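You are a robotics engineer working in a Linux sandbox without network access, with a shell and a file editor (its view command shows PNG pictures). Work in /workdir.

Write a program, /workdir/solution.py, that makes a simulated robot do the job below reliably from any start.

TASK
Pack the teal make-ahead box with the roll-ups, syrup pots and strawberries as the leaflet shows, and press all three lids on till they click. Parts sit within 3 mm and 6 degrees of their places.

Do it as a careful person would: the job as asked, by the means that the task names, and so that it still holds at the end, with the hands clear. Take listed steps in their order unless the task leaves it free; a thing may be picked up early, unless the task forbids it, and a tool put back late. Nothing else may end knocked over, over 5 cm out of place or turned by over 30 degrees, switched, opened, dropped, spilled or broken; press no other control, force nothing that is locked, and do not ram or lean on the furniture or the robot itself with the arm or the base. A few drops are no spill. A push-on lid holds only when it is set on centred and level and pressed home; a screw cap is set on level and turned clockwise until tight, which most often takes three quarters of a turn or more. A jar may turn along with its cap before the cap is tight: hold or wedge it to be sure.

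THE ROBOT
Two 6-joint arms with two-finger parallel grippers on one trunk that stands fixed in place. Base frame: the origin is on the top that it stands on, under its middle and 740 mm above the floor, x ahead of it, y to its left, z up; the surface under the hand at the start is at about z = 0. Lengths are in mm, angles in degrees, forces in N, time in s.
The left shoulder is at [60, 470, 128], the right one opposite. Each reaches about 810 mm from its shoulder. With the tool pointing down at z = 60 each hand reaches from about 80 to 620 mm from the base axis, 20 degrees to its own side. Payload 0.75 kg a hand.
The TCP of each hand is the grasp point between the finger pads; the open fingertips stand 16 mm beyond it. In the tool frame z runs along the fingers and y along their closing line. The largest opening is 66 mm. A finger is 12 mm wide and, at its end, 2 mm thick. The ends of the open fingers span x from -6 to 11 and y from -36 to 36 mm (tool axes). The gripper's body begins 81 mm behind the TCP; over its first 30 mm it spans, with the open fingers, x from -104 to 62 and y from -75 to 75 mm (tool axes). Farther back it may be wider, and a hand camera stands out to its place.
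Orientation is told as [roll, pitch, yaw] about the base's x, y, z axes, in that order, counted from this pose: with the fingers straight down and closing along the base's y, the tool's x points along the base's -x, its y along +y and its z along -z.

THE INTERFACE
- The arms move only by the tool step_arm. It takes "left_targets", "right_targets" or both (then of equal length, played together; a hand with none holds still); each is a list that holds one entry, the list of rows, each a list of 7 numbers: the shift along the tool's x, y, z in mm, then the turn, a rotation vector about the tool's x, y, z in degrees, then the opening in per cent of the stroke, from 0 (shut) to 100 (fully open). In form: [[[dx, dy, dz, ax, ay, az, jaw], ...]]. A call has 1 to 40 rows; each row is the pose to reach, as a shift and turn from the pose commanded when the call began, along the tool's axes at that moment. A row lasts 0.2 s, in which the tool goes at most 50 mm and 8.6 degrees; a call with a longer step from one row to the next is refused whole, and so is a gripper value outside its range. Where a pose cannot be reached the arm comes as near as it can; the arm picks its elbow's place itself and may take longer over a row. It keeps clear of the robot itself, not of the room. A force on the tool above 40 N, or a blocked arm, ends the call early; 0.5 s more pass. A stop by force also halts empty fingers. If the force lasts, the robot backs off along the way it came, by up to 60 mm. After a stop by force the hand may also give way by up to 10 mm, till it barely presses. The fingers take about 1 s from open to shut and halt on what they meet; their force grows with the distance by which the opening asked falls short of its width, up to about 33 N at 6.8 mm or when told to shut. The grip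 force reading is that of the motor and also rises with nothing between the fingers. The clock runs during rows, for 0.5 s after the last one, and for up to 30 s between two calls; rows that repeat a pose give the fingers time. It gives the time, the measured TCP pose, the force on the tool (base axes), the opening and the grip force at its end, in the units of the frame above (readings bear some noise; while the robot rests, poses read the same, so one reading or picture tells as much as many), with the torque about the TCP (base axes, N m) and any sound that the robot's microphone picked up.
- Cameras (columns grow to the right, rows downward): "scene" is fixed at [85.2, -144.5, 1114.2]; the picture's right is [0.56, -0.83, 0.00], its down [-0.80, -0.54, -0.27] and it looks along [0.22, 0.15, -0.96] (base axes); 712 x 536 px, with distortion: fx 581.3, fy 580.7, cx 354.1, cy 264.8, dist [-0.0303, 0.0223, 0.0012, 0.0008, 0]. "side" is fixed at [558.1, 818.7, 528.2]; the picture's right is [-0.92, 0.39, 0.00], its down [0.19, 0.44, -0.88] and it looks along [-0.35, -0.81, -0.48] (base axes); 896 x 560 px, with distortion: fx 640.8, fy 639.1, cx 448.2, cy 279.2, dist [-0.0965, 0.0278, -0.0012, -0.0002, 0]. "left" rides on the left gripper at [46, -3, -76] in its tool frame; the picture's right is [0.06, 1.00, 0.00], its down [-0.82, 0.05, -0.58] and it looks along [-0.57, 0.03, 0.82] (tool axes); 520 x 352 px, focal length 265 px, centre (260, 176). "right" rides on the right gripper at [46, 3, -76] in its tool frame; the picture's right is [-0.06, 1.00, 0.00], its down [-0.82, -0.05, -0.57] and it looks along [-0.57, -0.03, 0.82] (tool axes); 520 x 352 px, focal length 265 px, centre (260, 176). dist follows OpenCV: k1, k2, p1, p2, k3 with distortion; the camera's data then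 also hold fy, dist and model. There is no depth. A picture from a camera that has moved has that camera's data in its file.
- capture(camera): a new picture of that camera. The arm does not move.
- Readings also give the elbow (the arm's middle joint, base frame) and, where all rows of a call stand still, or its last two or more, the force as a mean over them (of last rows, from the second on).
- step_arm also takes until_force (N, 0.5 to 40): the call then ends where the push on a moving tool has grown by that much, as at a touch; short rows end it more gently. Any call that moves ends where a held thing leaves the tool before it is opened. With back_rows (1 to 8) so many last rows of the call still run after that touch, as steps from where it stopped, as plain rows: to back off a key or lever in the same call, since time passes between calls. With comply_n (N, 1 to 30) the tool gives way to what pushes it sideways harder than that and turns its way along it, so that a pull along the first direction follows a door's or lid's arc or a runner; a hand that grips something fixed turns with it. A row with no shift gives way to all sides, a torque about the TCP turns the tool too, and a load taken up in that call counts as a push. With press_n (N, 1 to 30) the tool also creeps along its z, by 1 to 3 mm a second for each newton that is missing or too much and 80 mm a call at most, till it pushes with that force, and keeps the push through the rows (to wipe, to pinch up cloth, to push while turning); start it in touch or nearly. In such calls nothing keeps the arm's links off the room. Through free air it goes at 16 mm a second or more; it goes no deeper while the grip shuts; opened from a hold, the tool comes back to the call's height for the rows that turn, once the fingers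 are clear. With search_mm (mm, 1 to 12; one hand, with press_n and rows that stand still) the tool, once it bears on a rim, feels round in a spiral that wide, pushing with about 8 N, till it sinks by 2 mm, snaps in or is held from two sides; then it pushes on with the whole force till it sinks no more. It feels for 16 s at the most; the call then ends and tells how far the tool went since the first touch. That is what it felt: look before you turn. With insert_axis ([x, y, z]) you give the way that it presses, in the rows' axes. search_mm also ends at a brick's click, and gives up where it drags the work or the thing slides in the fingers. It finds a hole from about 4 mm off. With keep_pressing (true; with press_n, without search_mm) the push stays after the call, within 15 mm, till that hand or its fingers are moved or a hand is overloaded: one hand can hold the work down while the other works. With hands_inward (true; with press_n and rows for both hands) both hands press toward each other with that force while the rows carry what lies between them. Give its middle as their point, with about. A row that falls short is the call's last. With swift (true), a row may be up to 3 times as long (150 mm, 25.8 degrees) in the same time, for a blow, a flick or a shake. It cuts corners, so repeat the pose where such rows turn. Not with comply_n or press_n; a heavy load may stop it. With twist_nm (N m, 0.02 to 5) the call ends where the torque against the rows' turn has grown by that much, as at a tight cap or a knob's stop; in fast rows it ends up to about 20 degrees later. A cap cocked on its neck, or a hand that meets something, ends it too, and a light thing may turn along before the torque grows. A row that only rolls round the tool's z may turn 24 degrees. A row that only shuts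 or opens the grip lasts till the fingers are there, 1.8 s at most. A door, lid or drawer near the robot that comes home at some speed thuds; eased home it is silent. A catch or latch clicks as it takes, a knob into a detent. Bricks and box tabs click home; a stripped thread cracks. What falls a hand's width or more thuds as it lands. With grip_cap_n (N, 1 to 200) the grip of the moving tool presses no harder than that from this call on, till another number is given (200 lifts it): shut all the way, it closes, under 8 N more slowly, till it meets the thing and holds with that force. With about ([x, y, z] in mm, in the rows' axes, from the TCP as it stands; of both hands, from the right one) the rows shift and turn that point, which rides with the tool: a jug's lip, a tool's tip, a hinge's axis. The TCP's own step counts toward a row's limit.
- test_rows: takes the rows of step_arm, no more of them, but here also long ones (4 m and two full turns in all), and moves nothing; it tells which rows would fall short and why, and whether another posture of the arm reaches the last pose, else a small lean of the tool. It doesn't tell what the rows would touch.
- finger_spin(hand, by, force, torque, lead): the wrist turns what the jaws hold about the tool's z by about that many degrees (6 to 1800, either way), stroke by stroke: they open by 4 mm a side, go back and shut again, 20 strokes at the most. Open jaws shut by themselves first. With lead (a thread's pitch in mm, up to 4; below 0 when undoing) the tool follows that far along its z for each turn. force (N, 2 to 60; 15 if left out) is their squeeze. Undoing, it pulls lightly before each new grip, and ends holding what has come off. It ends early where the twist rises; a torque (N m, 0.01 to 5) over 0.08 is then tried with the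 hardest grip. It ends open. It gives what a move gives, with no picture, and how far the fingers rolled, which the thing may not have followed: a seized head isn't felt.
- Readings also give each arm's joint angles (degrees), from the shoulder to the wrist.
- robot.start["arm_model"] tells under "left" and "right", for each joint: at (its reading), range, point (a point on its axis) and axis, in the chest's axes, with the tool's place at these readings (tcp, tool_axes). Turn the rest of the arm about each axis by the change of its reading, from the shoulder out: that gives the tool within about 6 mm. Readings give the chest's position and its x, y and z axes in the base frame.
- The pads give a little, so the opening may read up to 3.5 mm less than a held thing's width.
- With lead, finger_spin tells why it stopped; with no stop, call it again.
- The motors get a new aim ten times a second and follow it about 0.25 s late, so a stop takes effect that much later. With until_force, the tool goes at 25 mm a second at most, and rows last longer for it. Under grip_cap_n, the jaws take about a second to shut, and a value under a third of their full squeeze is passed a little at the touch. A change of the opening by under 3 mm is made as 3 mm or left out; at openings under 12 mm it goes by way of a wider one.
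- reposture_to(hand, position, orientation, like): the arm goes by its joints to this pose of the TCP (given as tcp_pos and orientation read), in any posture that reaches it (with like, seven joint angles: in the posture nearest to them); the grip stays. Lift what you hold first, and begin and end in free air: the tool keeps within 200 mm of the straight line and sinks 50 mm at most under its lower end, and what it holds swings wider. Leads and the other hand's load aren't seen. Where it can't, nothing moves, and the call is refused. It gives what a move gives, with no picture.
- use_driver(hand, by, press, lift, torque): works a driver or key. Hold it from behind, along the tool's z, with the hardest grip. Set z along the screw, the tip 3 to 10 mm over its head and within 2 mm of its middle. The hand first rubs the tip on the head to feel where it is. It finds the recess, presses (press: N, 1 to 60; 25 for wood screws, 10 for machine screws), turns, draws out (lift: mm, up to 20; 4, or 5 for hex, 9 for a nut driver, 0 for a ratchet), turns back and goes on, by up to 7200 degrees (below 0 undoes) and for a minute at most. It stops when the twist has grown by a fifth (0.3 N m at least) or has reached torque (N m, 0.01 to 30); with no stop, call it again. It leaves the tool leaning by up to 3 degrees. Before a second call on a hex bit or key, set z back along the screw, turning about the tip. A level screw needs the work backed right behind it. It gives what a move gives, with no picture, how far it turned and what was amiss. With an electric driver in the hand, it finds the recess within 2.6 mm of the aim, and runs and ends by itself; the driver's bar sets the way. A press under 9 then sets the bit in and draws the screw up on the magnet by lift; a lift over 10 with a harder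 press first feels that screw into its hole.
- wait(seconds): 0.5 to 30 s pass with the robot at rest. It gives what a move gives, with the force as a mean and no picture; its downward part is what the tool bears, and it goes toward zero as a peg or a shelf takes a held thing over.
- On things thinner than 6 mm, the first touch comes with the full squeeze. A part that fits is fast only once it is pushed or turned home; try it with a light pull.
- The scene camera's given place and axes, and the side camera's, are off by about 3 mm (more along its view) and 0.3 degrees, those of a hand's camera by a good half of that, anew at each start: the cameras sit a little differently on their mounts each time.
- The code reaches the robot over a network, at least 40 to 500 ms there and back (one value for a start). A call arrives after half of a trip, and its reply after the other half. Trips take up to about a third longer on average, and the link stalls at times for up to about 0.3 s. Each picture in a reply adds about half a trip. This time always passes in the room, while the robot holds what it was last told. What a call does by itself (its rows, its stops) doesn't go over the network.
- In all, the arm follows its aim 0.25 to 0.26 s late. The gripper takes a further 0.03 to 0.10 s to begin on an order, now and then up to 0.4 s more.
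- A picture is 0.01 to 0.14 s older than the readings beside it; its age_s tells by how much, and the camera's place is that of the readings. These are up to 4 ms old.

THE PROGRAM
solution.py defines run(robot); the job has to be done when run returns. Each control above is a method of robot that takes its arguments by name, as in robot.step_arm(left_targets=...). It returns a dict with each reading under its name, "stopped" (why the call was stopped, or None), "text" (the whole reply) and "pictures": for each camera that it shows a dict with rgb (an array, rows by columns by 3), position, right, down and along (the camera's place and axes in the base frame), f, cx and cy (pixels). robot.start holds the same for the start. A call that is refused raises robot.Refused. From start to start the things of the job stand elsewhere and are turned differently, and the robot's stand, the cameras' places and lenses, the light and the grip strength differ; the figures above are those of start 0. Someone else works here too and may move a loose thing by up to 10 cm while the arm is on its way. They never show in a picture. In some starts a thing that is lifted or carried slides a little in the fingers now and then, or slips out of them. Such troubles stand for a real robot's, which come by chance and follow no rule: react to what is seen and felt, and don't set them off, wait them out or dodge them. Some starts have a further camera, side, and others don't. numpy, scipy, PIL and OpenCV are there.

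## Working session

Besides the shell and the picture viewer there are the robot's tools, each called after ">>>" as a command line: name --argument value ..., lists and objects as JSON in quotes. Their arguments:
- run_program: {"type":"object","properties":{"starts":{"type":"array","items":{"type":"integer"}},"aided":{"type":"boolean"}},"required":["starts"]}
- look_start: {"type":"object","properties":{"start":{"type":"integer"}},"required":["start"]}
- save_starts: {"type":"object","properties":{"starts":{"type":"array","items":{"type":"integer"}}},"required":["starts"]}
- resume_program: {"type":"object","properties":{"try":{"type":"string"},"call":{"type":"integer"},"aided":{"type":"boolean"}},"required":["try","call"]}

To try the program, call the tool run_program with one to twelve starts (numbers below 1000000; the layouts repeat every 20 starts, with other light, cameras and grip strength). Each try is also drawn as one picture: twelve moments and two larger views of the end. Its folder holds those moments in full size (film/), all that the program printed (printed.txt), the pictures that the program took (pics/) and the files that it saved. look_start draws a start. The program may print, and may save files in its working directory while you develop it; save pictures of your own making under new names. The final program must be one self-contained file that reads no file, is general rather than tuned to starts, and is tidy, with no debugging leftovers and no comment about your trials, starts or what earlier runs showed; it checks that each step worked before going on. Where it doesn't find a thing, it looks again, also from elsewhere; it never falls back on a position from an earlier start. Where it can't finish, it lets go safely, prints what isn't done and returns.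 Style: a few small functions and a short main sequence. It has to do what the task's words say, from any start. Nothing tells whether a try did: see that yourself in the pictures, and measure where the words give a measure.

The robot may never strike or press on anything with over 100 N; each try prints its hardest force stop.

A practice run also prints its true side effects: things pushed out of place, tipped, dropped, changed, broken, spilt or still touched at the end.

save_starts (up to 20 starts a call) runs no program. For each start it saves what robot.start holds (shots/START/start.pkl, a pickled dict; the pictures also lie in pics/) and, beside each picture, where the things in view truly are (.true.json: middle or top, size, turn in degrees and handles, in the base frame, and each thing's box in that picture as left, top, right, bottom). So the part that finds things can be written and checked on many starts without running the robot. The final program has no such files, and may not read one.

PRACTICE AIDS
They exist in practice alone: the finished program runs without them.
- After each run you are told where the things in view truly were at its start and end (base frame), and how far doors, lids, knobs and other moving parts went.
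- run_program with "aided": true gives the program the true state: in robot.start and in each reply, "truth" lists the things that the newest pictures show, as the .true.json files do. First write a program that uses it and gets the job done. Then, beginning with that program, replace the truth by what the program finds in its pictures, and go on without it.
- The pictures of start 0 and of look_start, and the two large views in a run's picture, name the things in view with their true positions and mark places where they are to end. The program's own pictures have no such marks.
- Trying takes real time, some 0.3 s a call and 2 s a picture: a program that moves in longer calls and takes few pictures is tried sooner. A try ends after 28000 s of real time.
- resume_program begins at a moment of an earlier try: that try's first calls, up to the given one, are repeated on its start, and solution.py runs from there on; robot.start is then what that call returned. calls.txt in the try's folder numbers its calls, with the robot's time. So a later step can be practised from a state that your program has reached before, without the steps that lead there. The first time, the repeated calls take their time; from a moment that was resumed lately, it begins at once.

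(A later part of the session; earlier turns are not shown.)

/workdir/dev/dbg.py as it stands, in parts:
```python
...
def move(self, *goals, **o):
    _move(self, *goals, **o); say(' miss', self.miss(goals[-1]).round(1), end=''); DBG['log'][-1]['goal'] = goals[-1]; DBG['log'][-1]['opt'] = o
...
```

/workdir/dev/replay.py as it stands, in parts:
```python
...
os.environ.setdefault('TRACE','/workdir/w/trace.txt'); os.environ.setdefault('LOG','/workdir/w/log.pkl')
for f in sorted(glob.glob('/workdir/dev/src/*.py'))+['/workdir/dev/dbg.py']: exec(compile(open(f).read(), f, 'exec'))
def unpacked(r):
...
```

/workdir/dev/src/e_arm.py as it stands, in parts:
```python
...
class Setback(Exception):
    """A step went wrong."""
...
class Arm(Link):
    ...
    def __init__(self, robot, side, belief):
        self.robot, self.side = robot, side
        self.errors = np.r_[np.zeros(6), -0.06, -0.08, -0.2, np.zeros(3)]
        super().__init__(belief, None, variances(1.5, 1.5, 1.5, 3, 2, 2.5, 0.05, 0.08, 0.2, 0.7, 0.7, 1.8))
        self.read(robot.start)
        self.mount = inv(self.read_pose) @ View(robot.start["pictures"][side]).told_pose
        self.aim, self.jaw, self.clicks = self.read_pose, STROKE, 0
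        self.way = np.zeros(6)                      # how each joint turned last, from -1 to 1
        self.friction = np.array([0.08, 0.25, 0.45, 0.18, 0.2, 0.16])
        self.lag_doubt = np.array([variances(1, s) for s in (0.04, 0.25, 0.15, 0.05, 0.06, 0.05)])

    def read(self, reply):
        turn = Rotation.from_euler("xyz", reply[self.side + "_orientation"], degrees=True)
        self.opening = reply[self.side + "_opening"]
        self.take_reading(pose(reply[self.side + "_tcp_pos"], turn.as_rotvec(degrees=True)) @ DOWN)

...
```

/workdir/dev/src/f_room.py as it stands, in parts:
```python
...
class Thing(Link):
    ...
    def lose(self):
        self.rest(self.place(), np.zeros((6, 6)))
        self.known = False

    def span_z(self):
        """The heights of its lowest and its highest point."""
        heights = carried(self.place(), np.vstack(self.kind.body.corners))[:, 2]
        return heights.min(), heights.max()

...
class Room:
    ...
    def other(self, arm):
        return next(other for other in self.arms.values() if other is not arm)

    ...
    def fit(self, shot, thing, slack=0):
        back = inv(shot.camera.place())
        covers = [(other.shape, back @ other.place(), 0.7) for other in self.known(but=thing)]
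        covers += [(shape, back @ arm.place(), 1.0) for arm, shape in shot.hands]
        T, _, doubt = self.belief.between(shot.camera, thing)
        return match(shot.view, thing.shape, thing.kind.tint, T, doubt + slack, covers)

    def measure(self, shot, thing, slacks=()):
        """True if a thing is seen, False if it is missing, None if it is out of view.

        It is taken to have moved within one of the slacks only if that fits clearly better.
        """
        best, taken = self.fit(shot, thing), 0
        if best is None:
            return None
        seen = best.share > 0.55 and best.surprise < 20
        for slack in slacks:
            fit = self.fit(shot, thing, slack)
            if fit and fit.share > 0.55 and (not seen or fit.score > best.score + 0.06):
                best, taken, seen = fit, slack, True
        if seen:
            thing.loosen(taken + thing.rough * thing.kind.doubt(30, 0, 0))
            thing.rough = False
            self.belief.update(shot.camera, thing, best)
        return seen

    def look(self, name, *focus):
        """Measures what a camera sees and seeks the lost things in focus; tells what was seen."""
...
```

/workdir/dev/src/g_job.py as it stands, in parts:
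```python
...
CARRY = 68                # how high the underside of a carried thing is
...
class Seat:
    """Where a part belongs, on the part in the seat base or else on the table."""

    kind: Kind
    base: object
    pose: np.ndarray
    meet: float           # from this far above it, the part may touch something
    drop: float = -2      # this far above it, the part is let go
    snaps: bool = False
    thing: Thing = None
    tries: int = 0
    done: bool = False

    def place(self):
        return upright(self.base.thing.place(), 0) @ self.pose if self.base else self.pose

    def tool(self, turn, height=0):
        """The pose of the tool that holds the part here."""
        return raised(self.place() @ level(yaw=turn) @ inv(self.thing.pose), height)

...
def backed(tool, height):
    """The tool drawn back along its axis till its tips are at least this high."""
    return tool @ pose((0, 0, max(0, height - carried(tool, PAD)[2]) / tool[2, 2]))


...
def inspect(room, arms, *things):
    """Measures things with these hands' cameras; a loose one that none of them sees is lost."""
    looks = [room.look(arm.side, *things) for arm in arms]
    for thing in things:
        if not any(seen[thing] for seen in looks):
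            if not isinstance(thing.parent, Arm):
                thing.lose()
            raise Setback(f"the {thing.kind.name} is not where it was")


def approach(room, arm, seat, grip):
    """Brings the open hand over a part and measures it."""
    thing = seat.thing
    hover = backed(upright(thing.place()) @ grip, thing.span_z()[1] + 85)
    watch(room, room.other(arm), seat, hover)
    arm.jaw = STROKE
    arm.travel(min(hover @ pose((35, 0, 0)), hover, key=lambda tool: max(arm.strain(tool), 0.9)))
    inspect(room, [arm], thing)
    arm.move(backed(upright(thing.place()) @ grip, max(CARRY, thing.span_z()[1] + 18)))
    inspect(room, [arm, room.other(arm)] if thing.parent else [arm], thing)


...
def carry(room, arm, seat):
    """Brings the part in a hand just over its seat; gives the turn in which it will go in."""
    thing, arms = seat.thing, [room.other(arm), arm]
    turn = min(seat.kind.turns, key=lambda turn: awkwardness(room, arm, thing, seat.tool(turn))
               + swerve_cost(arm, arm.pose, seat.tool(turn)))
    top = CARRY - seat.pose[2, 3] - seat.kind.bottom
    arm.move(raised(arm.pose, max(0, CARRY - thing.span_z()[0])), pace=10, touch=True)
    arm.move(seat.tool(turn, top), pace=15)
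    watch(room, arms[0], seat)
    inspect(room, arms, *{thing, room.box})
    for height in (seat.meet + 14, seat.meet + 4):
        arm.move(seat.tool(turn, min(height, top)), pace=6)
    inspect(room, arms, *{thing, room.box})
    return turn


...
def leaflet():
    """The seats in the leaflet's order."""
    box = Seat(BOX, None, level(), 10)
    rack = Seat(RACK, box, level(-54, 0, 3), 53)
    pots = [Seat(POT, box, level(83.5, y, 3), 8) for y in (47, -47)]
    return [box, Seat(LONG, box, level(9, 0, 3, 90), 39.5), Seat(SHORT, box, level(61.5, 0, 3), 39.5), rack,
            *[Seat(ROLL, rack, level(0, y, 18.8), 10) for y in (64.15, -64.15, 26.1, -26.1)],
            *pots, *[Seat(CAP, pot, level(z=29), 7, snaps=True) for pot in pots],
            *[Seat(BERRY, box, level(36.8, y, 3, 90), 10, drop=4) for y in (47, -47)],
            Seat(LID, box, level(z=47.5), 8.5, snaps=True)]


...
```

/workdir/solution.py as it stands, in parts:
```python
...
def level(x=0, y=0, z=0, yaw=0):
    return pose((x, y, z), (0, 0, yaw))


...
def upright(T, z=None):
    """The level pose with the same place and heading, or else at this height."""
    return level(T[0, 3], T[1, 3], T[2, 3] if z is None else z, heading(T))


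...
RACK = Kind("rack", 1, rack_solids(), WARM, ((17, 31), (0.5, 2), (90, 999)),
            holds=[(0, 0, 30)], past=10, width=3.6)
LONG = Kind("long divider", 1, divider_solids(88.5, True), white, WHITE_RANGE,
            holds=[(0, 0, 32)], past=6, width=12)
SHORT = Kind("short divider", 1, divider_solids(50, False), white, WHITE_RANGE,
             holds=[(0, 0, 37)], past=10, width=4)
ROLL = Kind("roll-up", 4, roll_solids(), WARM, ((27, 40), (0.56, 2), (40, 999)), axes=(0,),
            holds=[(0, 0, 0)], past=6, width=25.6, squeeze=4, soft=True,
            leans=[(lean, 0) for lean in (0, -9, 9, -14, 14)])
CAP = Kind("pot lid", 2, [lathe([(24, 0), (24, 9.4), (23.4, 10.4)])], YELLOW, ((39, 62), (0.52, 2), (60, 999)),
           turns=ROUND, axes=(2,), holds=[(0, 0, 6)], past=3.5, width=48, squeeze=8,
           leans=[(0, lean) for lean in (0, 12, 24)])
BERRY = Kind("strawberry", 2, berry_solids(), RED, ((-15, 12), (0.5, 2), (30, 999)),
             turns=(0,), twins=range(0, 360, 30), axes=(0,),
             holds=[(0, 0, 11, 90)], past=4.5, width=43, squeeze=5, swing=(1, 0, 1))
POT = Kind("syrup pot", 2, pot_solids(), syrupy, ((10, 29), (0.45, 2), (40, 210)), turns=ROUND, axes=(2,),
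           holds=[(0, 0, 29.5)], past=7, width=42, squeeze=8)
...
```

View /workdir/w/s.png

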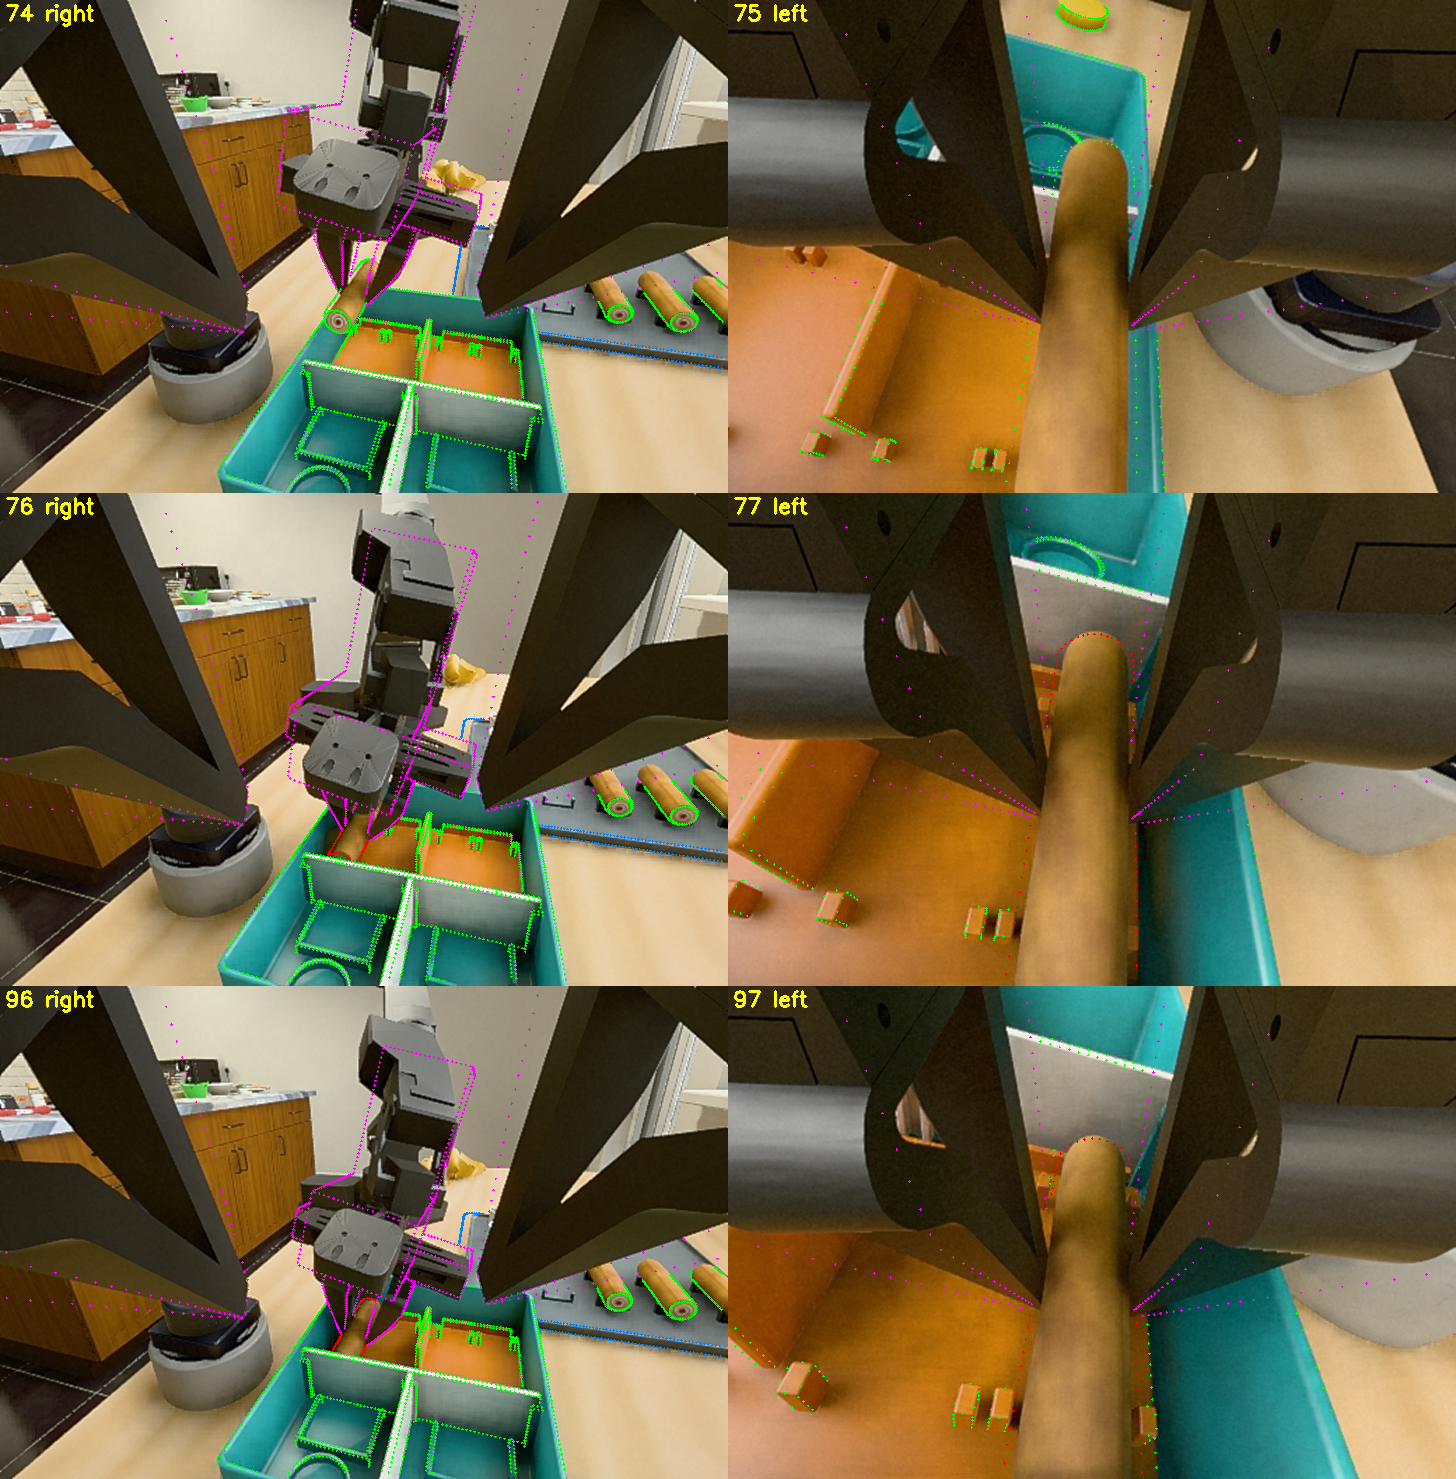

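View /workdir/start0/pics/000_side.png

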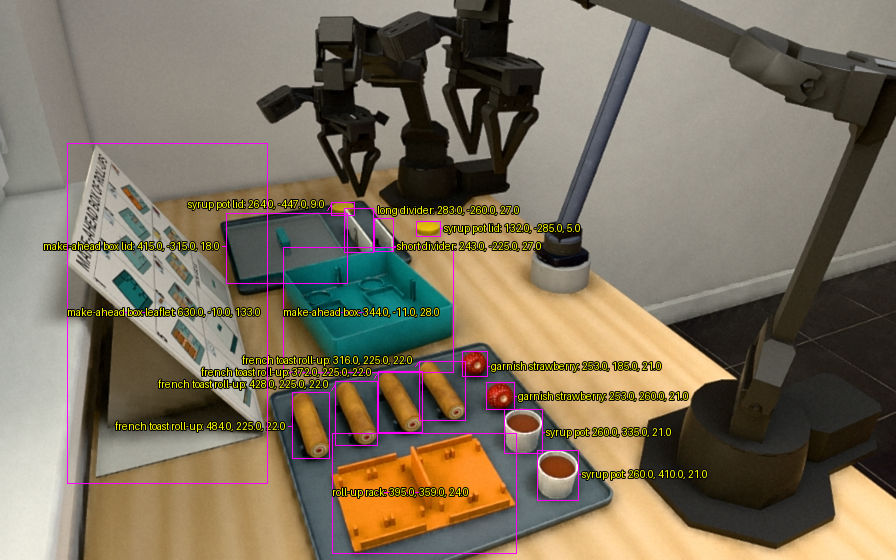

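```bash
cd /workdir; python3 - <<'E'
import re
def sub(f,a,b,n=1):
    p='dev/src/'+f; s=open(p).read(); assert s.count(a)>=1,(f,a); open(p,'w').write(s.replace(a,b) if n==0 else s.replace(a,b,n))
sub('e_arm.py','0.05, 0.08, 0.2, 0.7, 0.7, 1.8))','0.05, 0.08, 0.2, 2, 1.5, 1.8))')
sub('f_room.py','''            if fit and fit.share > 0.55 and (not seen or fit.score > best.score + 0.06):''','''            if fit and fit.share > 0.62 and fit.score > best.score + (0.06 if seen else -0.03):''')
sub('g_job.py','''    """Measures things with these hands' cameras; a loose one that none of them sees is lost."""
    looks = [room.look(arm.side, *things) for arm in arms]
    for thing in things:
        if not any(seen[thing] for seen in looks):
            if not isinstance(thing.parent, Arm):
                thing.lose()
            raise Setback(f"the {thing.kind.name} is not where it was")
''','''    """Measures things with these hands' cameras; gives those that are seen."""
    looks = [room.look(arm.side, *things) for arm in arms]
    return {thing for thing in things if any(seen.get(thing) for seen in looks)}


def insist(thing, seen):
    """A thing that is not among the seen ones is lost."""
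    if thing not in seen:
        thing.lose()
        raise Setback(f"the {thing.kind.name} is not where it was")
''')
sub('g_job.py','''    inspect(room, [arm], thing)
    arm.move(backed(upright(thing.place()) @ grip, max(CARRY, thing.span_z()[1] + 18)))
    inspect(room, [arm, room.other(arm)] if thing.parent else [arm], thing)
''','''    things = [*seat.bases(), thing] if thing.parent else [thing]
    seen = inspect(room, [arm], *things)
    if not thing.parent:
        insist(thing, seen)
    arm.move(backed(upright(thing.place()) @ grip, max(CARRY, thing.span_z()[1] + 18)))
    insist(thing, seen | inspect(room, [arm, room.other(arm)] if thing.parent else [arm], *things))
''')
sub('g_job.py','''    def tool(self, turn, height=0):''','''    def bases(self):
        return [*self.base.bases(), self.base.thing] if self.base else []

    def tool(self, turn, height=0):''')
sub('g_job.py','''    inspect(room, arms, *{thing, room.box})
    for height in (seat.meet + 14, seat.meet + 4):
        arm.move(seat.tool(turn, min(height, top)), pace=6)
    inspect(room, arms, *{thing, room.box})
''','''    insist(room.box, inspect(room, arms, *seat.bases(), thing))
    for height in (seat.meet + 14, seat.meet + 4):
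        arm.move(seat.tool(turn, min(height, top)), pace=6)
    inspect(room, arms, *seat.bases(), thing)
''')
sub('g_job.py','drop: float = -2 ','drop: float = -1 ')
sub('g_job.py','''    rack = Seat(RACK, box, level(-54, 0, 3), 53)
    pots = [Seat(POT, box, level(83.5, y, 3), 8) for y in (47, -47)]
    return [box, Seat(LONG, box, level(9, 0, 3, 90), 39.5), Seat(SHORT, box, level(61.5, 0, 3), 39.5), rack,
            *[Seat(ROLL, rack, level(0, y, 18.8), 10) for y in (64.15, -64.15, 26.1, -26.1)],
            *pots, *[Seat(CAP, pot, level(z=29), 7, snaps=True) for pot in pots],
            *[Seat(BERRY, box, level(36.8, y, 3, 90), 10, drop=4) for y in (47, -47)],''','''    rack = Seat(RACK, box, level(-54, 0, 4), 52)
    pots = [Seat(POT, box, level(83.5, y, 4), 7) for y in (47, -47)]
    return [box, Seat(LONG, box, level(9, 0, 4, 90), 38.5), Seat(SHORT, box, level(61.5, 0, 4), 38.5), rack,
            *[Seat(ROLL, rack, level(0, y, 20.5), 9, drop=1) for y in (64.15, -64.15, 26.1, -26.1)],
            *pots, *[Seat(CAP, pot, level(z=30.5), 6.5, snaps=True) for pot in pots],
            *[Seat(BERRY, box, level(36.8, y, 4, 90), 9, drop=3) for y in (47, -47)],''')
E
python3 dev/replay.py 016 215 >/dev/null; sed 's/ ERR([^)]*)//g' w/trace.txt | cut -c1-260 | grep -E "LOOK|CHECK|--" | tail -42; cat dev/src/*.py dev/dbg.py > solution.py
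```

```text
LOOK 18 #48 left 0.2s: box <0.89/0.88/1 0.93/0.93/0>
-- let_go box left
-- approach box left
LOOK 19 #53 left 0.5s: box <0.97/0.93/3 0.97/0.93/2>; roll-up; roll-up; roll-up; roll-up; strawberry
LOOK 20 #55 left 0.4s: box <0.98/0.96/0 0.98/0.97/0>; roll-up; roll-up; roll-up NO <0.34/0.37/0>; roll-up NO <0.48/0.50/1>; strawberry
CHECK box True offset [1.74 0.   0.41] tries 1 rel [-0.7 -1.6 -0.2 -0.  -0.1  0.4]
-- fill long divider
-- approach long divider right
LOOK 21 #58 right 0.6s: box; box lid; roll-up; roll-up; pot lid; short divider; long divider <0.88/0.85/2 0.87/0.84/0 0.91/0.89/0>
LOOK 22 #60 right 0.5s: box; box lid; pot lid; short divider; long divider <0.90/0.89/4 0.87/0.87/0 0.90/0.89/0>
CHECK long divider False offset [274.29   0.66  89.58] tries 0 rel [  96.9 -256.6    0.6    0.    -0.    89.6]
-- take long divider right
LOOK 23 #66 right 0.4s: box; pot lid; short divider; long divider <0.79/0.81/1 0.79/0.81/0>
-- carry long divider right
LOOK 24 #69 left 0.9s: box <0.92/0.80/1 0.93/0.80/1>; pot lid; pot lid; short divider; long divider <0.94/0.91/0 0.94/0.91/0>
LOOK 25 #70 right 0.5s: box <0.97/0.84/3 0.98/0.85/1>; long divider <0.97/0.97/0 0.98/0.98/0>
LOOK 26 #73 left 0.8s: box <0.91/0.85/1 0.91/0.86/1>; pot lid; pot lid; short divider; long divider <0.93/0.92/0 0.93/0.92/0>
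LOOK 27 #74 right 0.4s: box <1.00/0.82/1 1.00/0.83/1>; long divider <0.97/0.96/0 0.98/0.97/0>
-- insert long divider right
LOOK 28 #77 left 0.5s: box; pot lid; short divider; long divider <0.94/0.92/1 0.94/0.92/0>
LOOK 29 #78 right 0.3s: box; long divider <0.98/0.97/0 0.99/0.98/0>
-- let_go long divider right
-- approach long divider right
LOOK 30 #83 right 0.7s: box <0.98/0.90/3 0.99/0.90/1>; strawberry; short divider; long divider <0.99/0.98/1 0.99/0.99/0 0.99/0.98/0>
LOOK 31 #85 right 0.6s: box <0.87/0.85/1 0.88/0.86/0>; long divider <0.99/0.99/1 0.98/0.98/1 0.99/0.98/0>
LOOK 32 #86 left 0.8s: box <0.92/0.88/1 0.92/0.88/0>; pot lid; short divider; long divider <0.95/0.91/0 0.96/0.91/0 0.95/0.90/0>
CHECK long divider True offset [ 0.49 -0.03  0.1 ] tries 1 rel [ -0.5   0.1  -0.   -0.    0.1 179.9] TRUE in box (9.0 0.0 4.0 | 90.0 tilt 0.0) 0
-- fill short divider
-- approach short divider right
LOOK 33 #89 right 0.6s: box; box lid; roll-up; roll-up; roll-up; pot lid; long divider; short divider <0.97/0.97/0 0.97/0.97/0 0.97/0.97/0>
LOOK 34 #91 right 0.4s: box; long divider; short divider <1.00/0.96/0 1.00/0.96/0 0.99/0.97/0>
CHECK short divider False offset [177.44   0.45   0.26] tries 0 rel [167.8  57.6   0.4  -0.    0.  179.7]
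-- take short divider right
LOOK 35 #97 right 0.2s: short divider <0.69/0.72/0 0.71/0.73/0>
-- carry short divider right
LOOK 36 #100 left 0.8s: box <0.96/0.87/1 0.95/0.86/1>; pot lid; pot lid; long divider; short divider <0.98/0.92/0 0.99/0.93/0>
LOOK 37 #101 right 0.6s: box <0.96/0.91/2 0.97/0.92/0>; short divider <0.65/0.68/1 0.71/0.74/2>
LOOK 38 #104 left 0.8s: box <0.96/0.88/1 0.96/0.88/0>; pot lid; long divider; short divider <0.96/0.91/1 0.97/0.91/0>
LOOK 39 #105 right 0.5s: box <0.99/0.92/1 0.99/0.92/0>; short divider <0.82/0.82/3 0.89/0.89/1> d[ 1.3 -0.1 -1.8  0.1 -2.3  0.1]
-- insert short divider right
LOOK 40 #108 left 0.6s: box; pot lid; long divider; short divider <0.96/0.90/1 0.97/0.92/1> d[-1.3  0.2  1.6  0.1  1.8 -0. ]
LOOK 41 #109 right 0.3s: box; short divider <0.91/0.92/2 0.94/0.94/0>
```

```bash
cd /workdir; sed -i 's/(0.06 if seen else -0.03)/(0.08 if seen else -0.03)/' dev/src/f_room.py; cat dev/src/*.py dev/dbg.py > solution.py; cat > dev/tr.sh <<'E'
#!/bin/bash
# tr.sh RUN [pattern] : filtered trace
f=$(ls -d /workdir/runs/$1* | head -1)/trace.txt
sed -E 's/ ERR\([^)]*\)//g' $f | grep -E "${2:-.}" | cut -c1-${W:-240}
E
chmod +x dev/tr.sh
```

```text
(no output)
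```

>>> run_program --starts '[40]' --aided true

```text
start 40: the program ran to its end; ended at 952 s after 643 calls; force stops 2, the hardest at 52 N; side effects: none; picture: runs/017_start40/film.png
truly, at the start (base frame, mm): make-ahead box middle [344.0, -11.0, 28.0], turned -83.0 degrees; long divider middle [283.0, -260.0, 27.0], turned -90.0 degrees; short divider middle [243.0, -225.0, 27.0], turned -90.0 degrees; roll-up rack middle [395.0, 359.0, 24.0], turned 87.0 degrees; french toast roll-up middle [484.0, 225.0, 22.0], turned -90.0 degrees; french toast roll-up middle [428.0, 225.0, 22.0], turned -90.0 degrees; french toast roll-up middle [372.0, 225.0, 22.0], turned -90.0 degrees; french toast roll-up middle [316.0, 225.0, 22.0], turned -90.0 degrees; syrup pot middle [260.0, 410.0, 21.0], turned -90.0 degrees; garnish strawberry middle [253.0, 260.0, 21.0], turned -90.0 degrees; syrup pot middle [260.0, 335.0, 21.0], turned -90.0 degrees; garnish strawberry middle [253.0, 185.0, 21.0], turned -90.0 degrees; syrup pot lid middle [132.0, -285.0, 5.0], turned 85.0 degrees; syrup pot lid middle [264.0, -447.0, 9.0], turned -79.0 degrees; make-ahead box lid middle [415.0, -315.0, 18.0], turned -90.0 degrees; roll-up tray middle [365.0, 295.0, 9.0], turned -90.0 degrees
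truly, at the end (base frame, mm): make-ahead box middle [186.0, 0.0, 28.0], turned -90.0 degrees; long divider middle [186.0, -8.0, 27.0], turned 0.0 degrees; short divider middle [185.0, -60.0, 27.0], turned -90.0 degrees; roll-up rack middle [187.0, 55.0, 24.0], turned 90.0 degrees; french toast roll-up middle [213.0, 55.0, 21.0], turned -90.0 degrees; french toast roll-up middle [160.0, 56.0, 21.0], turned -90.0 degrees; french toast roll-up middle [252.0, 56.0, 21.0], turned -90.0 degrees; french toast roll-up middle [124.0, 55.0, 21.0], turned -90.0 degrees; syrup pot middle [139.0, -82.0, 21.0], turned -149.0 degrees; garnish strawberry middle [253.0, 260.0, 21.0], turned -90.0 degrees; syrup pot middle [231.0, -83.0, 25.0], turned -35.0 degrees; garnish strawberry middle [253.0, 185.0, 21.0], turned -90.0 degrees; syrup pot lid middle [236.0, -84.0, 40.0], turned 128.0 degrees; syrup pot lid middle [264.0, -447.0, 9.0], turned -79.0 degrees; make-ahead box lid middle [415.0, -315.0, 18.0], turned -90.0 degrees; box lid tray middle [365.0, -315.0, 8.0], turned -90.0 degrees
Setback: stopped in row 5 (left hand): the force on the tool passed its limit at 52 N (the readings are from after the stop); the commanded pose is now the measured one
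Setback: stopped in row 4 (left hand): the force on the tool passed its limit at 51 N (the readings are from after the stop); the commanded pose is now the measured one
Setback: the fingers have missed the pot lid
Stopped: the pot lid could not be put in place
Not done: pot lid, pot lid, strawberry, strawberry, box lid
```

```bash
cd /workdir; dev/tr.sh 017 "CHECK|PRINT|-- (fill|press|recover)" | W=200 cut -c1-200
```

```text
-- fill box
CHECK box False offset [157.48   0.43   6.54] tries 0 rel [ 13.4 156.9  -0.2  -0.1  -0.2   6.5]
CHECK box True offset [ 1.36 -0.1   0.16] tries 1 rel [ 1.2 -0.7 -0.3 -0.1 -0.1  0.1]
-- fill long divider
CHECK long divider False offset [272.13   0.67  89.94] tries 0 rel [  97.2 -254.2    0.6    0.    -0.    89.9]
CHECK long divider True offset [ 0.07 -0.1   0.13] tries 1 rel [ -0.1  -0.   -0.2  -0.1   0.2 179.9] TRUE in box (9.0 0.0 4.0 | 90.0 tilt 0.0) 0
-- fill short divider
CHECK short divider False offset [175.06   0.43   0.02] tries 0 rel [ 165.5   57.1    0.4    0.    -0.  -180. ]
CHECK short divider True offset [0.91 0.45 0.58] tries 1 rel [   0.8    0.3    0.1    0.6    0.7 -179.9] TRUE in box (60.0 -1.0 4.0 | 0.0 tilt 0.0) 1
-- fill rack
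CHECK rack False offset [369.74   1.15   2.75] tries 0 rel [-304.4  209.8    1.    -0.2   -0.1  177.3]
CHECK rack True offset [2.25 0.92 0.19] tries 1 rel [ -2.1   0.9   0.7  -0.2  -0.1 179.8] TRUE in box (-55.0 0.0 4.0 | 180.0 tilt 0.0) 0
-- fill roll-up
CHECK roll-up False offset [257.33   2.39   0.31] tries 0 rel [ 170.2 -193.     2.4   -0.     0.     0.3]
CHECK roll-up True offset [0.66 0.12 0.17] tries 1 rel [ 0.3  0.6  0.  -0.  -0.1  0.1] TRUE in box (-57.0 -65.0 21.0 | 0.0 tilt 0.0) 13
-- fill roll-up
CHECK roll-up False offset [209.23   2.68   0.47] tries 0 rel [ 170.7 -120.9    2.6   -0.     0.1    0.4]
CHECK roll-up True offset [ 0.93 -0.16  0.41] tries 1 rel [ 0.3  0.9 -0.4 -0.3  0.3 -0.2] TRUE in box (-56.0 63.0 21.0 | 0.0 tilt 0.0) 13
-- fill roll-up
CHECK roll-up False offset [317.17   3.01   0.49] tries 0 rel [ 171.  -267.2    2.9    0.     0.1    0.5]
CHECK roll-up True offset [ 1.55 -0.82  0.28] tries 1 rel [ 0.4  1.5 -0.9  0.4  0.1 -0.3] TRUE in box (-56.0 -24.0 21.0 | 0.0 tilt 0.0) 11
-- fill roll-up
CHECK roll-up False offset [318.55   3.21   0.72] tries 0 rel [ 172.3 -267.9    3.2   -0.     0.     0.7]
CHECK roll-up False offset [5.03 1.73 0.28] tries 1 rel [ 4.6  2.   1.7 -0.6  0.  -0.3] TRUE in box (-56.0 27.0 21.0 | -1.0 tilt 0.0) 13
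PRINT Setback: stopped in row 5 (left hand): the force on the tool passed its limit at 52 N (the readings are from after the stop); the commanded pose is now the measured one
-- recover
CHECK roll-up False offset [5.16 1.65 0.54] tries 1 rel [ 4.5  2.5  1.5 -0.5  0.1 -0.5] TRUE in box (-55.0 28.0 21.0 | -1.0 tilt 0.0) 13
PRINT Setback: stopped in row 4 (left hand): the force on the tool passed its limit at 51 N (the readings are from after the stop); the commanded pose is now the measured one
-- recover
CHECK roll-up False offset [2.96 1.82 0.57] tries 1 rel [ 2.9  0.7  1.4 -0.4  0.5 -0.3] TRUE in box (-55.0 28.0 21.0 | -1.0 tilt 0.0) 13
CHECK roll-up True offset [ 0.84 -0.19  0.11] tries 2 rel [-0.8  0.2 -0.3  0.1 -0.1 -0.1] TRUE in box (-55.0 27.0 21.0 | 0.0 tilt 0.0) 13
-- fill syrup pot
CHECK syrup pot False offset [420.52   0.76   0.03] tries 0 rel [-419.7   26.1    0.7    0.    -0.    90.4]
CHECK syrup pot True offset [0.7  1.03 0.59] tries 1 rel [ -0.6  -0.4   0.7   0.8   0.1 150.1] TRUE in box (82.0 46.0 4.5 | 58.0 tilt 0.0) 0
-- fill syrup pot
CHECK syrup pot False offset [508.9    0.66   0.04] tries 0 rel [-494.8  118.9    0.6   -0.    -0.    90.5]
CHECK syrup pot True offset [0.98 1.01 0.68] tries 1 rel [-1.  -0.1  0.7  0.1  0.7 30.1] TRUE in box (81.0 -47.0 4.5 | -59.0 tilt 0.0) 0
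-- fill pot lid
CHECK pot lid False offset [225.33 -27.64   1.17] tries 0 rel [-224.8  -15.1  -28.3    0.2   -1.2  -59.6]
CHECK pot lid False offset [3.28 3.86 0.61] tries 1 rel [  3.2   0.6   3.5   0.4   0.5 -14.7] TRUE in box (82.0 47.0 30.8 | -139.0 tilt 0.0) 0
CHECK pot lid False offset [1.59 3.4  0.27] tries 2 rel [  0.8  -1.4   3.3   0.3  -0.1 -15.3] TRUE in box (82.0 48.0 30.8 | -140.0 tilt 0.0) 0
CHECK pot lid False offset [3.66 3.98 0.5 ] tries 3 rel [  3.4   1.4   3.7  -0.3   0.4 -14.9] TRUE in box (83.0 46.0 30.8 | -139.0 tilt 0.0) 0
CHECK pot lid False offset [2.66 3.71 1.24] tries 4 rel [ 2.5  0.8  3.   0.7 -1.  -0.1] TRUE in box (83.0 46.0 30.8 | -124.0 tilt 0.0) 0
CHECK pot lid False offset [0.77 3.58 0.74] tries 5 rel [ 0.3  0.7  3.1  0.5 -0.6  0.4] TRUE in box (82.0 46.0 30.8 | -125.0 tilt 0.0) 0
CHECK pot lid False offset [2.   3.54 0.97] tries 6 rel [  2.    0.1   3.    0.6  -0.8 -15. ] TRUE in box (83.0 47.0 30.8 | -140.0 tilt 0.0) 0
CHECK pot lid False offset [3.52 4.18 0.32] tries 7 rel [  3.5  -0.5   4.   -0.1   0.3 -15. ] TRUE in box (83.0 46.0 30.8 | -140.0 tilt 0.0) 0
CHECK pot lid False offset [3.77 4.07 1.12] tries 8 rel [  3.7  -0.9   3.4   0.5  -1.  -15.3] TRUE in box (82.0 46.0 30.8 | -139.0 tilt 0.0) 0
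CHECK pot lid False offset [ 5.61 11.78 11.03] tries 9 rel [  3.7  -4.2   5.4   9.9   5.  -14.9] TRUE in box (84.0 51.0 33.8 | -140.0 tilt 0.0) 13
PRINT Setback: the fingers have missed the pot lid
-- recover
PRINT Stopped: the pot lid could not be put in place
PRINT Not done: pot lid, pot lid, strawberry, strawberry, box lid
```

View /workdir/runs/017_start40/film.png

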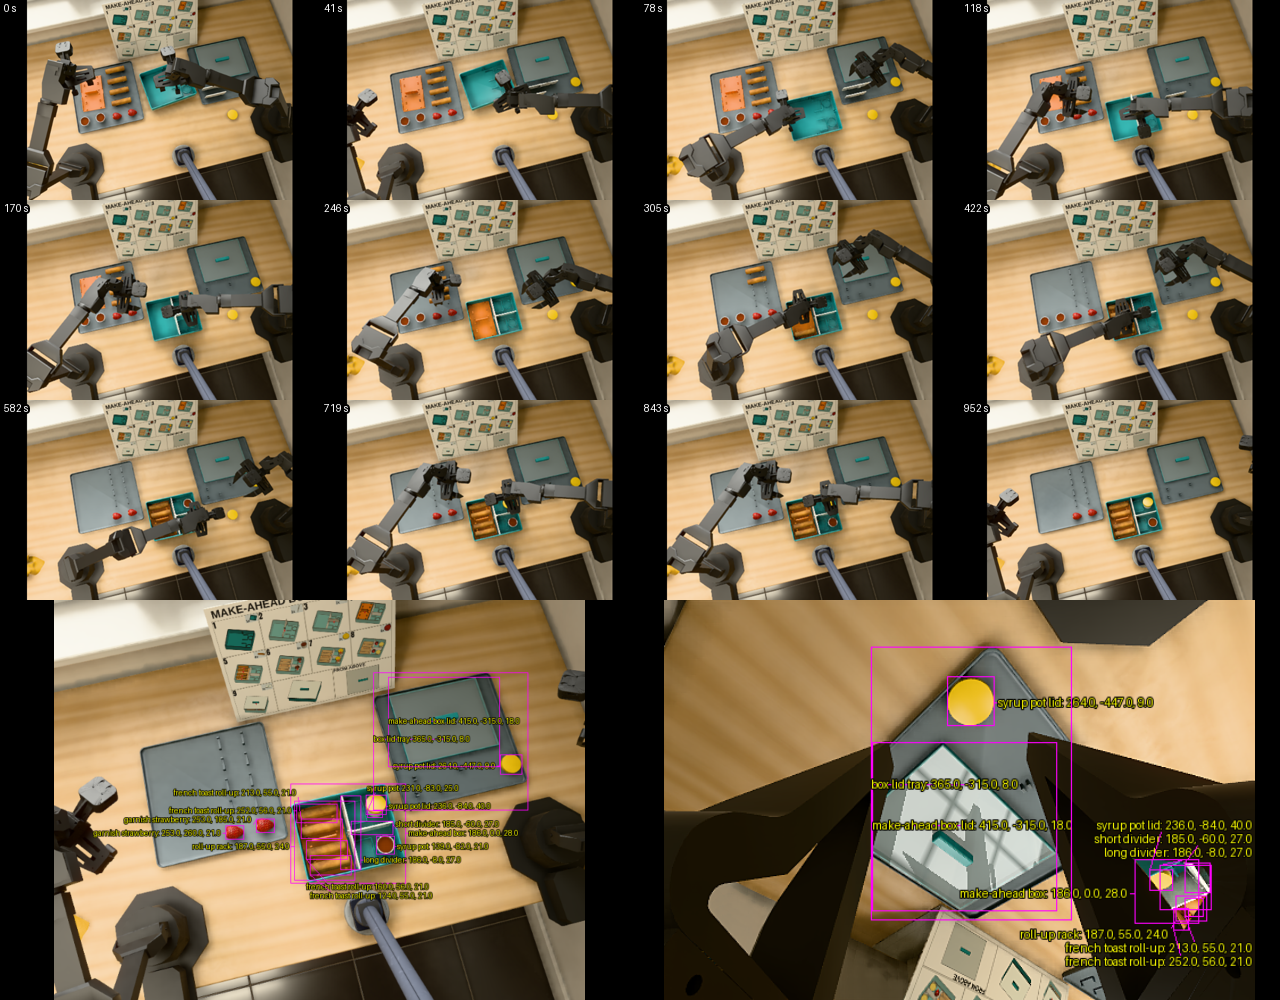

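```bash
cd /workdir; dev/tr.sh 017 | awk '/-- carry rack/,/CHECK rack/' | sed -E 's/; (pot lid|strawberry|roll-up|long divider|short divider)//g' | head -30; echo ......; dev/tr.sh 017 | awk '/-- fill roll-up/{n++} n==4' | awk '/-- carry/{p=1} p' | sed -E 's/; (pot lid|strawberry|long divider|short divider)//g'| head -48
```

```text
-- carry rack left
  #130 t=201 l (406.8 358.3 104.4 | 87.4 tilt 0.4) o3.2 F[0.2, -0.1, -3.3] g28.0    miss [-0.9 -0.6 -0.1]
  #131 t=207 l (195.0 54.6 101.6 | 89.7 tilt 1.1) o3.2 F[-0.7, 2.8, -1.5] g27.8    miss [-0.   0.  -2.6]
LOOK 50 #132 right 0.6s: box <0.92/0.86/1 0.94/0.87/0>; syrup pot NO <0.39/0.41/0>; syrup pot NO <0.16/0.26/0>; rack <0.90/0.79/4 0.90/0.79/3>
LOOK 51 #133 left 0.2s: box HIDDEN <->; rack <0.66/0.74/0 0.68/0.75/0>
  #134 t=209 l (195.3 53.2 106.3 | 89.7 tilt 0.7) o3.2 F[0.3, -2.3, -2.3] g28.4    miss [ 0.5 -1.3  2.1]
  #135 t=211 l (194.3 55.5 94.6 | 89.9 tilt 1.3) o3.2 F[0.6, -0.5, -0.5] g28.0    miss [-0.6  1.  -1.6]
LOOK 52 #136 right 0.6s: box <0.96/0.88/1 0.97/0.89/0>; syrup pot NO <0.38/0.42/0>; syrup pot NO <0.15/0.25/0>; rack <0.81/0.74/1 0.83/0.75/0>
LOOK 53 #137 left 0.3s: box <1.00/0.98/3 1.00/0.98/1>; rack <0.89/0.88/1 0.89/0.87/0>
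-- insert rack left
  #138 t=213 l (194.2 55.0 92.6 | 89.8 tilt 1.1) o3.2 F[1.9, -0.6, -0.4] g27.9    miss [-0.5  0.6 -1.6]
  #139 t=214 l (194.5 54.7 83.8 | 89.7 tilt 0.8) o3.2 F[-0.4, 0.2, 0.6] g28.4    miss [-0.3  0.4 -0.4]
LOOK 54 #140 right 0.6s: box; syrup pot NO <0.43/0.46/0>; syrup pot NO <0.17/0.27/0>; rack <0.86/0.78/1 0.87/0.78/1>
LOOK 55 #141 left 0.2s: box; rack <0.82/0.83/1 0.86/0.85/0>
  #142 t=219 l (194.7 54.7 41.2 | 89.5 tilt 0.7) o3.2 F[-0.9, 2.2, 5.5] g27.6    miss [0.  0.4 2. ]
-- let_go rack left
  #143 t=220 l (194.7 54.2 38.8 | 89.7 tilt 0.7) o19.1 F[0.2, 0.7, 0.6] g0.0   
  #144 t=222 l (194.6 54.1 83.1 | 89.7 tilt 0.5) o19.1 F[-0.3, -0.2, -1.6] g0.2    miss [-0.2  0.4 -0.8]
-- approach rack left
  #145 t=224 l (194.6 88.6 143.4 | 89.9 tilt 0.3) o66.1 F[1.2, -3.5, -0.5] g0.1    miss [-0.3  0.1 -0.4]
LOOK 56 #146 left 0.6s: box <0.63/0.65/7 0.89/0.78/4> d[ 2.7  0.2 -0.   0.  -0.  -0.1]; rack <0.97/0.88/6 0.96/0.88/2 0.96/0.88/1> d[ 2.8 -1.   1.9 -0.1 -0.1 -0.2]
  #147 t=226 l (196.0 54.3 85.0 | 89.4 tilt 0.4) o66.1 F[-0.4, 2.5, -0.2] g0.0    miss [0.2 0.3 1. ]
LOOK 57 #148 left 0.5s: box <0.94/0.82/2 0.94/0.88/2>; rack <0.99/0.93/1 0.99/0.93/0 0.99/0.93/0>
LOOK 58 #149 right 0.6s: box <0.99/0.90/2 0.98/0.91/0>; syrup pot NO <0.39/0.43/0>; syrup pot NO <0.16/0.22/0>; rack <0.84/0.75/1 0.84/0.76/0 0.84/0.76/0>
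CHECK rack True offset [2.25 0.92 0.19] tries 1 rel [ -2.1   0.9   0.7  -0.2  -0.1 179.8] TRUE in box (-55.0 0.0 4.0 | 180.0 tilt 0.0) 0
......
-- carry roll-up left
  #256 t=391 l (490.9 223.7 94.5 | 90.8 tilt 14.1) o21.5 F[-0.1, -1.0, -2.4] g3.4    miss [-0.8 -0.2 -0.2]
  #257 t=396 l (221.1 56.8 93.2 | 89.7 tilt 14.5) o21.5 F[-1.2, 3.4, -1.0] g3.6    miss [ 0.6 -0.9 -0.8]
LOOK 98 #258 right 0.7s: box <0.92/0.87/0 0.93/0.88/0>; roll-up; roll-up; roll-up; syrup pot NO <0.38/0.40/1>; syrup pot NO <0.22/0.26/0>; rack <0.69/0.61/0 0.66/0.65/0 0.63/0.64/0>; roll
LOOK 99 #259 left 0.4s: box <0.99/0.93/0 1.00/0.93/0>; roll-up NO <0.10/0.10/1>; roll-up; roll-up NO <0.10/0.10/0>; rack <0.99/0.89/0 1.00/0.90/0 1.00/0.90/0>; roll-up <0.69/0.68/1 0.68/0.67/1> d[-1.3 -0.1 -0.3  0.  -1.   0.2]
  #260 t=400 l (220.3 58.4 55.7 | 89.4 tilt 14.0) o21.5 F[0.0, -1.0, 0.3] g3.8    miss [-0.  -1.  -1.3]
  #261 t=401 l (220.7 59.8 47.5 | 89.4 tilt 14.1) o21.5 F[1.0, 0.2, 0.8] g3.7    miss [0.4 0.4 0.6]
LOOK 100 #262 right 0.6s: box <0.88/0.85/0 0.87/0.85/0>; roll-up; roll-up; roll-up; syrup pot NO <0.41/0.42/1>; syrup pot NO <0.22/0.26/0>; rack <0.80/0.64/0 0.66/0.70/0 0.66/0.71/0>; rol
LOOK 101 #263 left 0.4s: box <1.00/0.88/0 0.95/0.91/0>; roll-up NO <0.13/0.13/0>; roll-up; roll-up NO <0.24/0.28/1>; rack <0.58/0.78/0 0.56/0.80/0 0.57/0.79/0>; roll-up <0.63/0.62/0 0.62/0.61/0>
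-- insert roll-up left
  #264 t=404 l (220.8 59.2 46.1 | 89.4 tilt 14.1) o21.5 F[0.1, -0.3, 3.1] g3.1    miss [ 0.5 -0.3  1. ]
  #265 t=406 l (225.9 59.0 39.9 | 89.3 tilt 14.6) o21.2 F[3.1, -0.5, 8.0] g2.7    miss [ 5.6 -0.5  4.8]
LOOK 102 #266 right 0.4s: box; rack; roll-up; roll-up; roll-up; syrup pot NO <0.41/0.43/1>; syrup pot NO <0.21/0.26/0>; roll-up NO <0.31/0.31/1 0.53/0.53/1>
LOOK 103 #267 left 0.3s: box; rack NO <0.54/0.77/0>; roll-up; roll-up NO <0.21/0.26/0>; roll-up <0.58/0.57/1 0.58/0.57/0>
  #268 t=408 l (225.8 59.1 39.4 | 89.3 tilt 14.6) o21.2 F[2.0, -1.2, 7.4] g2.5    miss [ 5.6 -0.5  4.1]
-- let_go roll-up left
  #269 t=409 l (229.8 59.3 40.2 | 89.8 tilt 14.6) o30.2 F[4.0, -1.5, 11.8] g0.1   
  #270 t=411 l (219.0 59.8 83.6 | 90.1 tilt 14.6) o31.3 F[0.6, 0.0, -2.4] g0.0    miss [ 0.4 -0.2  0.1]
-- approach roll-up left
  #271 t=413 l (206.1 88.6 139.1 | 90.0 tilt 13.9) o66.1 F[0.5, -3.0, -0.1] g0.1    miss [ 0.8  0.1 -0.3]
LOOK 104 #272 left 0.6s: box <0.89/0.81/8 0.91/0.82/4>; box lid; roll-up NO <0.07/0.12/0>; roll-up; roll-up NO <0.13/0.15/0>; rack <0.84/0.80/10 0.86/0.84/0 0.86/0.84/0>; roll-up <0.15/0.16/1 0.68/0.68/
  #273 t=415 l (207.3 56.2 84.0 | 89.4 tilt 14.0) o66.1 F[-0.5, 2.0, -0.7] g0.1    miss [ 0.3 -0.   0.4]
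LOOK 105 #274 left 0.6s: box <0.93/0.82/1 0.95/0.83/2>; box lid; roll-up NO <0.52/0.52/1>; roll-up; roll-up NO <0.11/0.11/1>; rack <0.46/0.62/6 0.48/0.54/0 0.76/0.71/0> d[ 1.5  0.3  2.1 -1.2 -1.2  0.3]; roll-up 
LOOK 106 #275 right 0.7s: box <0.93/0.88/1 0.92/0.88/0>; roll-up; roll-up; roll-up NO <0.53/0.53/2>; syrup pot NO <0.38/0.40/1>; syrup pot NO <0.19/0.26/0>; rack <0.43/0.46/2 0.75/0.68/1 
CHECK roll-up False offset [5.03 1.73 0.28] tries 1 rel [ 4.6  2.   1.7 -0.6  0.  -0.3] TRUE in box (-56.0 27.0 21.0 | -1.0 tilt 0.0) 13
-- take roll-up left
  #276 t=420 l (208.0 54.5 84.6 | 89.4 tilt 14.1) o33.1 F[-0.3, 1.9, 0.6] g0.1   
  #277 t=422 l (210.4 54.3 65.1 | 88.8 tilt 14.5) o33.1 F[-3.0, 6.0, 19.0] g0.0    miss [-3.3 -1.4  9.6]
  #278 t=423 l (210.7 53.3 65.4 | 87.9 tilt 14.6) o32.8 F[-0.1, 0.1, 0.6] g0.1  stopped in row 5 (left hand): the force on the tool passed its limit at 52 N (the readings are from after the stop); the commanded pose is now the measured one 
PRINT Setback: stopped in row 5 (left hand): the force on the tool passed its limit at 52 N (the readings are from after the stop); the commanded pose is now the measured one
-- recover
  #279 t=425 l (196.4 53.6 124.5 | 88.7 tilt 14.4) o33.1 F[0.5, 1.1, -1.2] g0.0   ['stops so far: 1, the hardest at 52 N']
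-- approach roll-up left
  #280 t=427 l (192.7 91.4 135.4 | 89.2 tilt 13.8) o66.1 F[0.6, -4.1, -0.9] g0.0   ['stops so far: 1, the hardest at 52 N'] miss [-1.6  0.5 -0.2]
LOOK 107 #281 left 0.7s: box <0.82/0.76/7 0.84/0.77/3>; box lid; roll-up NO <0.03/0.06/0>; roll-up; roll-up NO <0.12/0.14/0>; rack <0.79/0.72/9 0.79/0.73/4 0.82/0.79/1> d[ 3.7  0.9 -0.9  0.   0.4  0.2];
  #282 t=429 l (206.6 55.9 83.9 | 89.1 tilt 13.9) o66.1 F[-0.7, 3.0, -0.3] g0.1   ['stops so far: 1, the hardest at 52 N'] miss [-0.3  0.2  0.4]
LOOK 108 #283 left 0.6s: box <0.93/0.81/1 0.94/0.82/1>; box lid; roll-up NO <0.49/0.49/1>; roll-up; roll-up NO <0.11/0.11/1>; rack <0.76/0.69/4 0.70/0.65/1 0.76/0.68/0>; roll-up <0.74/0.74/0 0.72/0.72/0
LOOK 109 #284 right 0.7s: box <0.90/0.86/1 0.90/0.87/0>; roll-up; roll-up; roll-up NO <0.28/0.28/2>; syrup pot NO <0.38/0.41/0>; syrup pot NO <0.19/0.28/0>; rack <0.36/0.41/1 0.68/0.65/1 
CHECK roll-up False offset [5.16 1.65 0.54] tries 1 rel [ 4.5  2.5  1.5 -0.5  0.1 -0.5] TRUE in box (-55.0 28.0 21.0 | -1.0 tilt 0.0) 13
-- take roll-up left
  #285 t=434 l (207.6 54.0 84.0 | 89.1 tilt 14.1) o36.2 F[-0.8, 3.1, -0.6] g0.1   ['stops so far: 1, the hardest at 52 N']
  #286 t=435 l (210.8 54.0 65.4 | 88.7 tilt 14.3) o36.0 F[-4.8, 8.2, 21.1] g0.1   ['stops so far: 1, the hardest at 52 N'] miss [-3.1 -1.3 10. ]
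  #287 t=436 l (211.1 52.7 65.8 | 87.6 tilt 14.6) o36.0 F[0.1, 0.0, 1.8] g0.0  stopped in row 4 (left hand): the force on the tool passed its limit at 51 N (the readings are from after the stop); the commanded pose is now the measured one [
PRINT Setback: stopped in row 4 (left hand): the force on the tool passed its limit at 51 N (the readings are from after the stop); the commanded pose is now the measured one
-- recover
  #288 t=438 l (197.4 53.8 123.9 | 88.4 tilt 14.4) o36.2 F[-0.3, 0.5, -1.9] g0.1   ['stops so far: 2, the hardest at 52 N']
-- approach roll-up left
  #289 t=441 l (239.1 90.9 135.7 | 89.3 tilt 9.3) o66.1 F[-1.7, 3.4, -1.0] g0.1   ['stops so far: 2, the hardest at 52 N'] miss [-1.6  0.9 -0. ]
```

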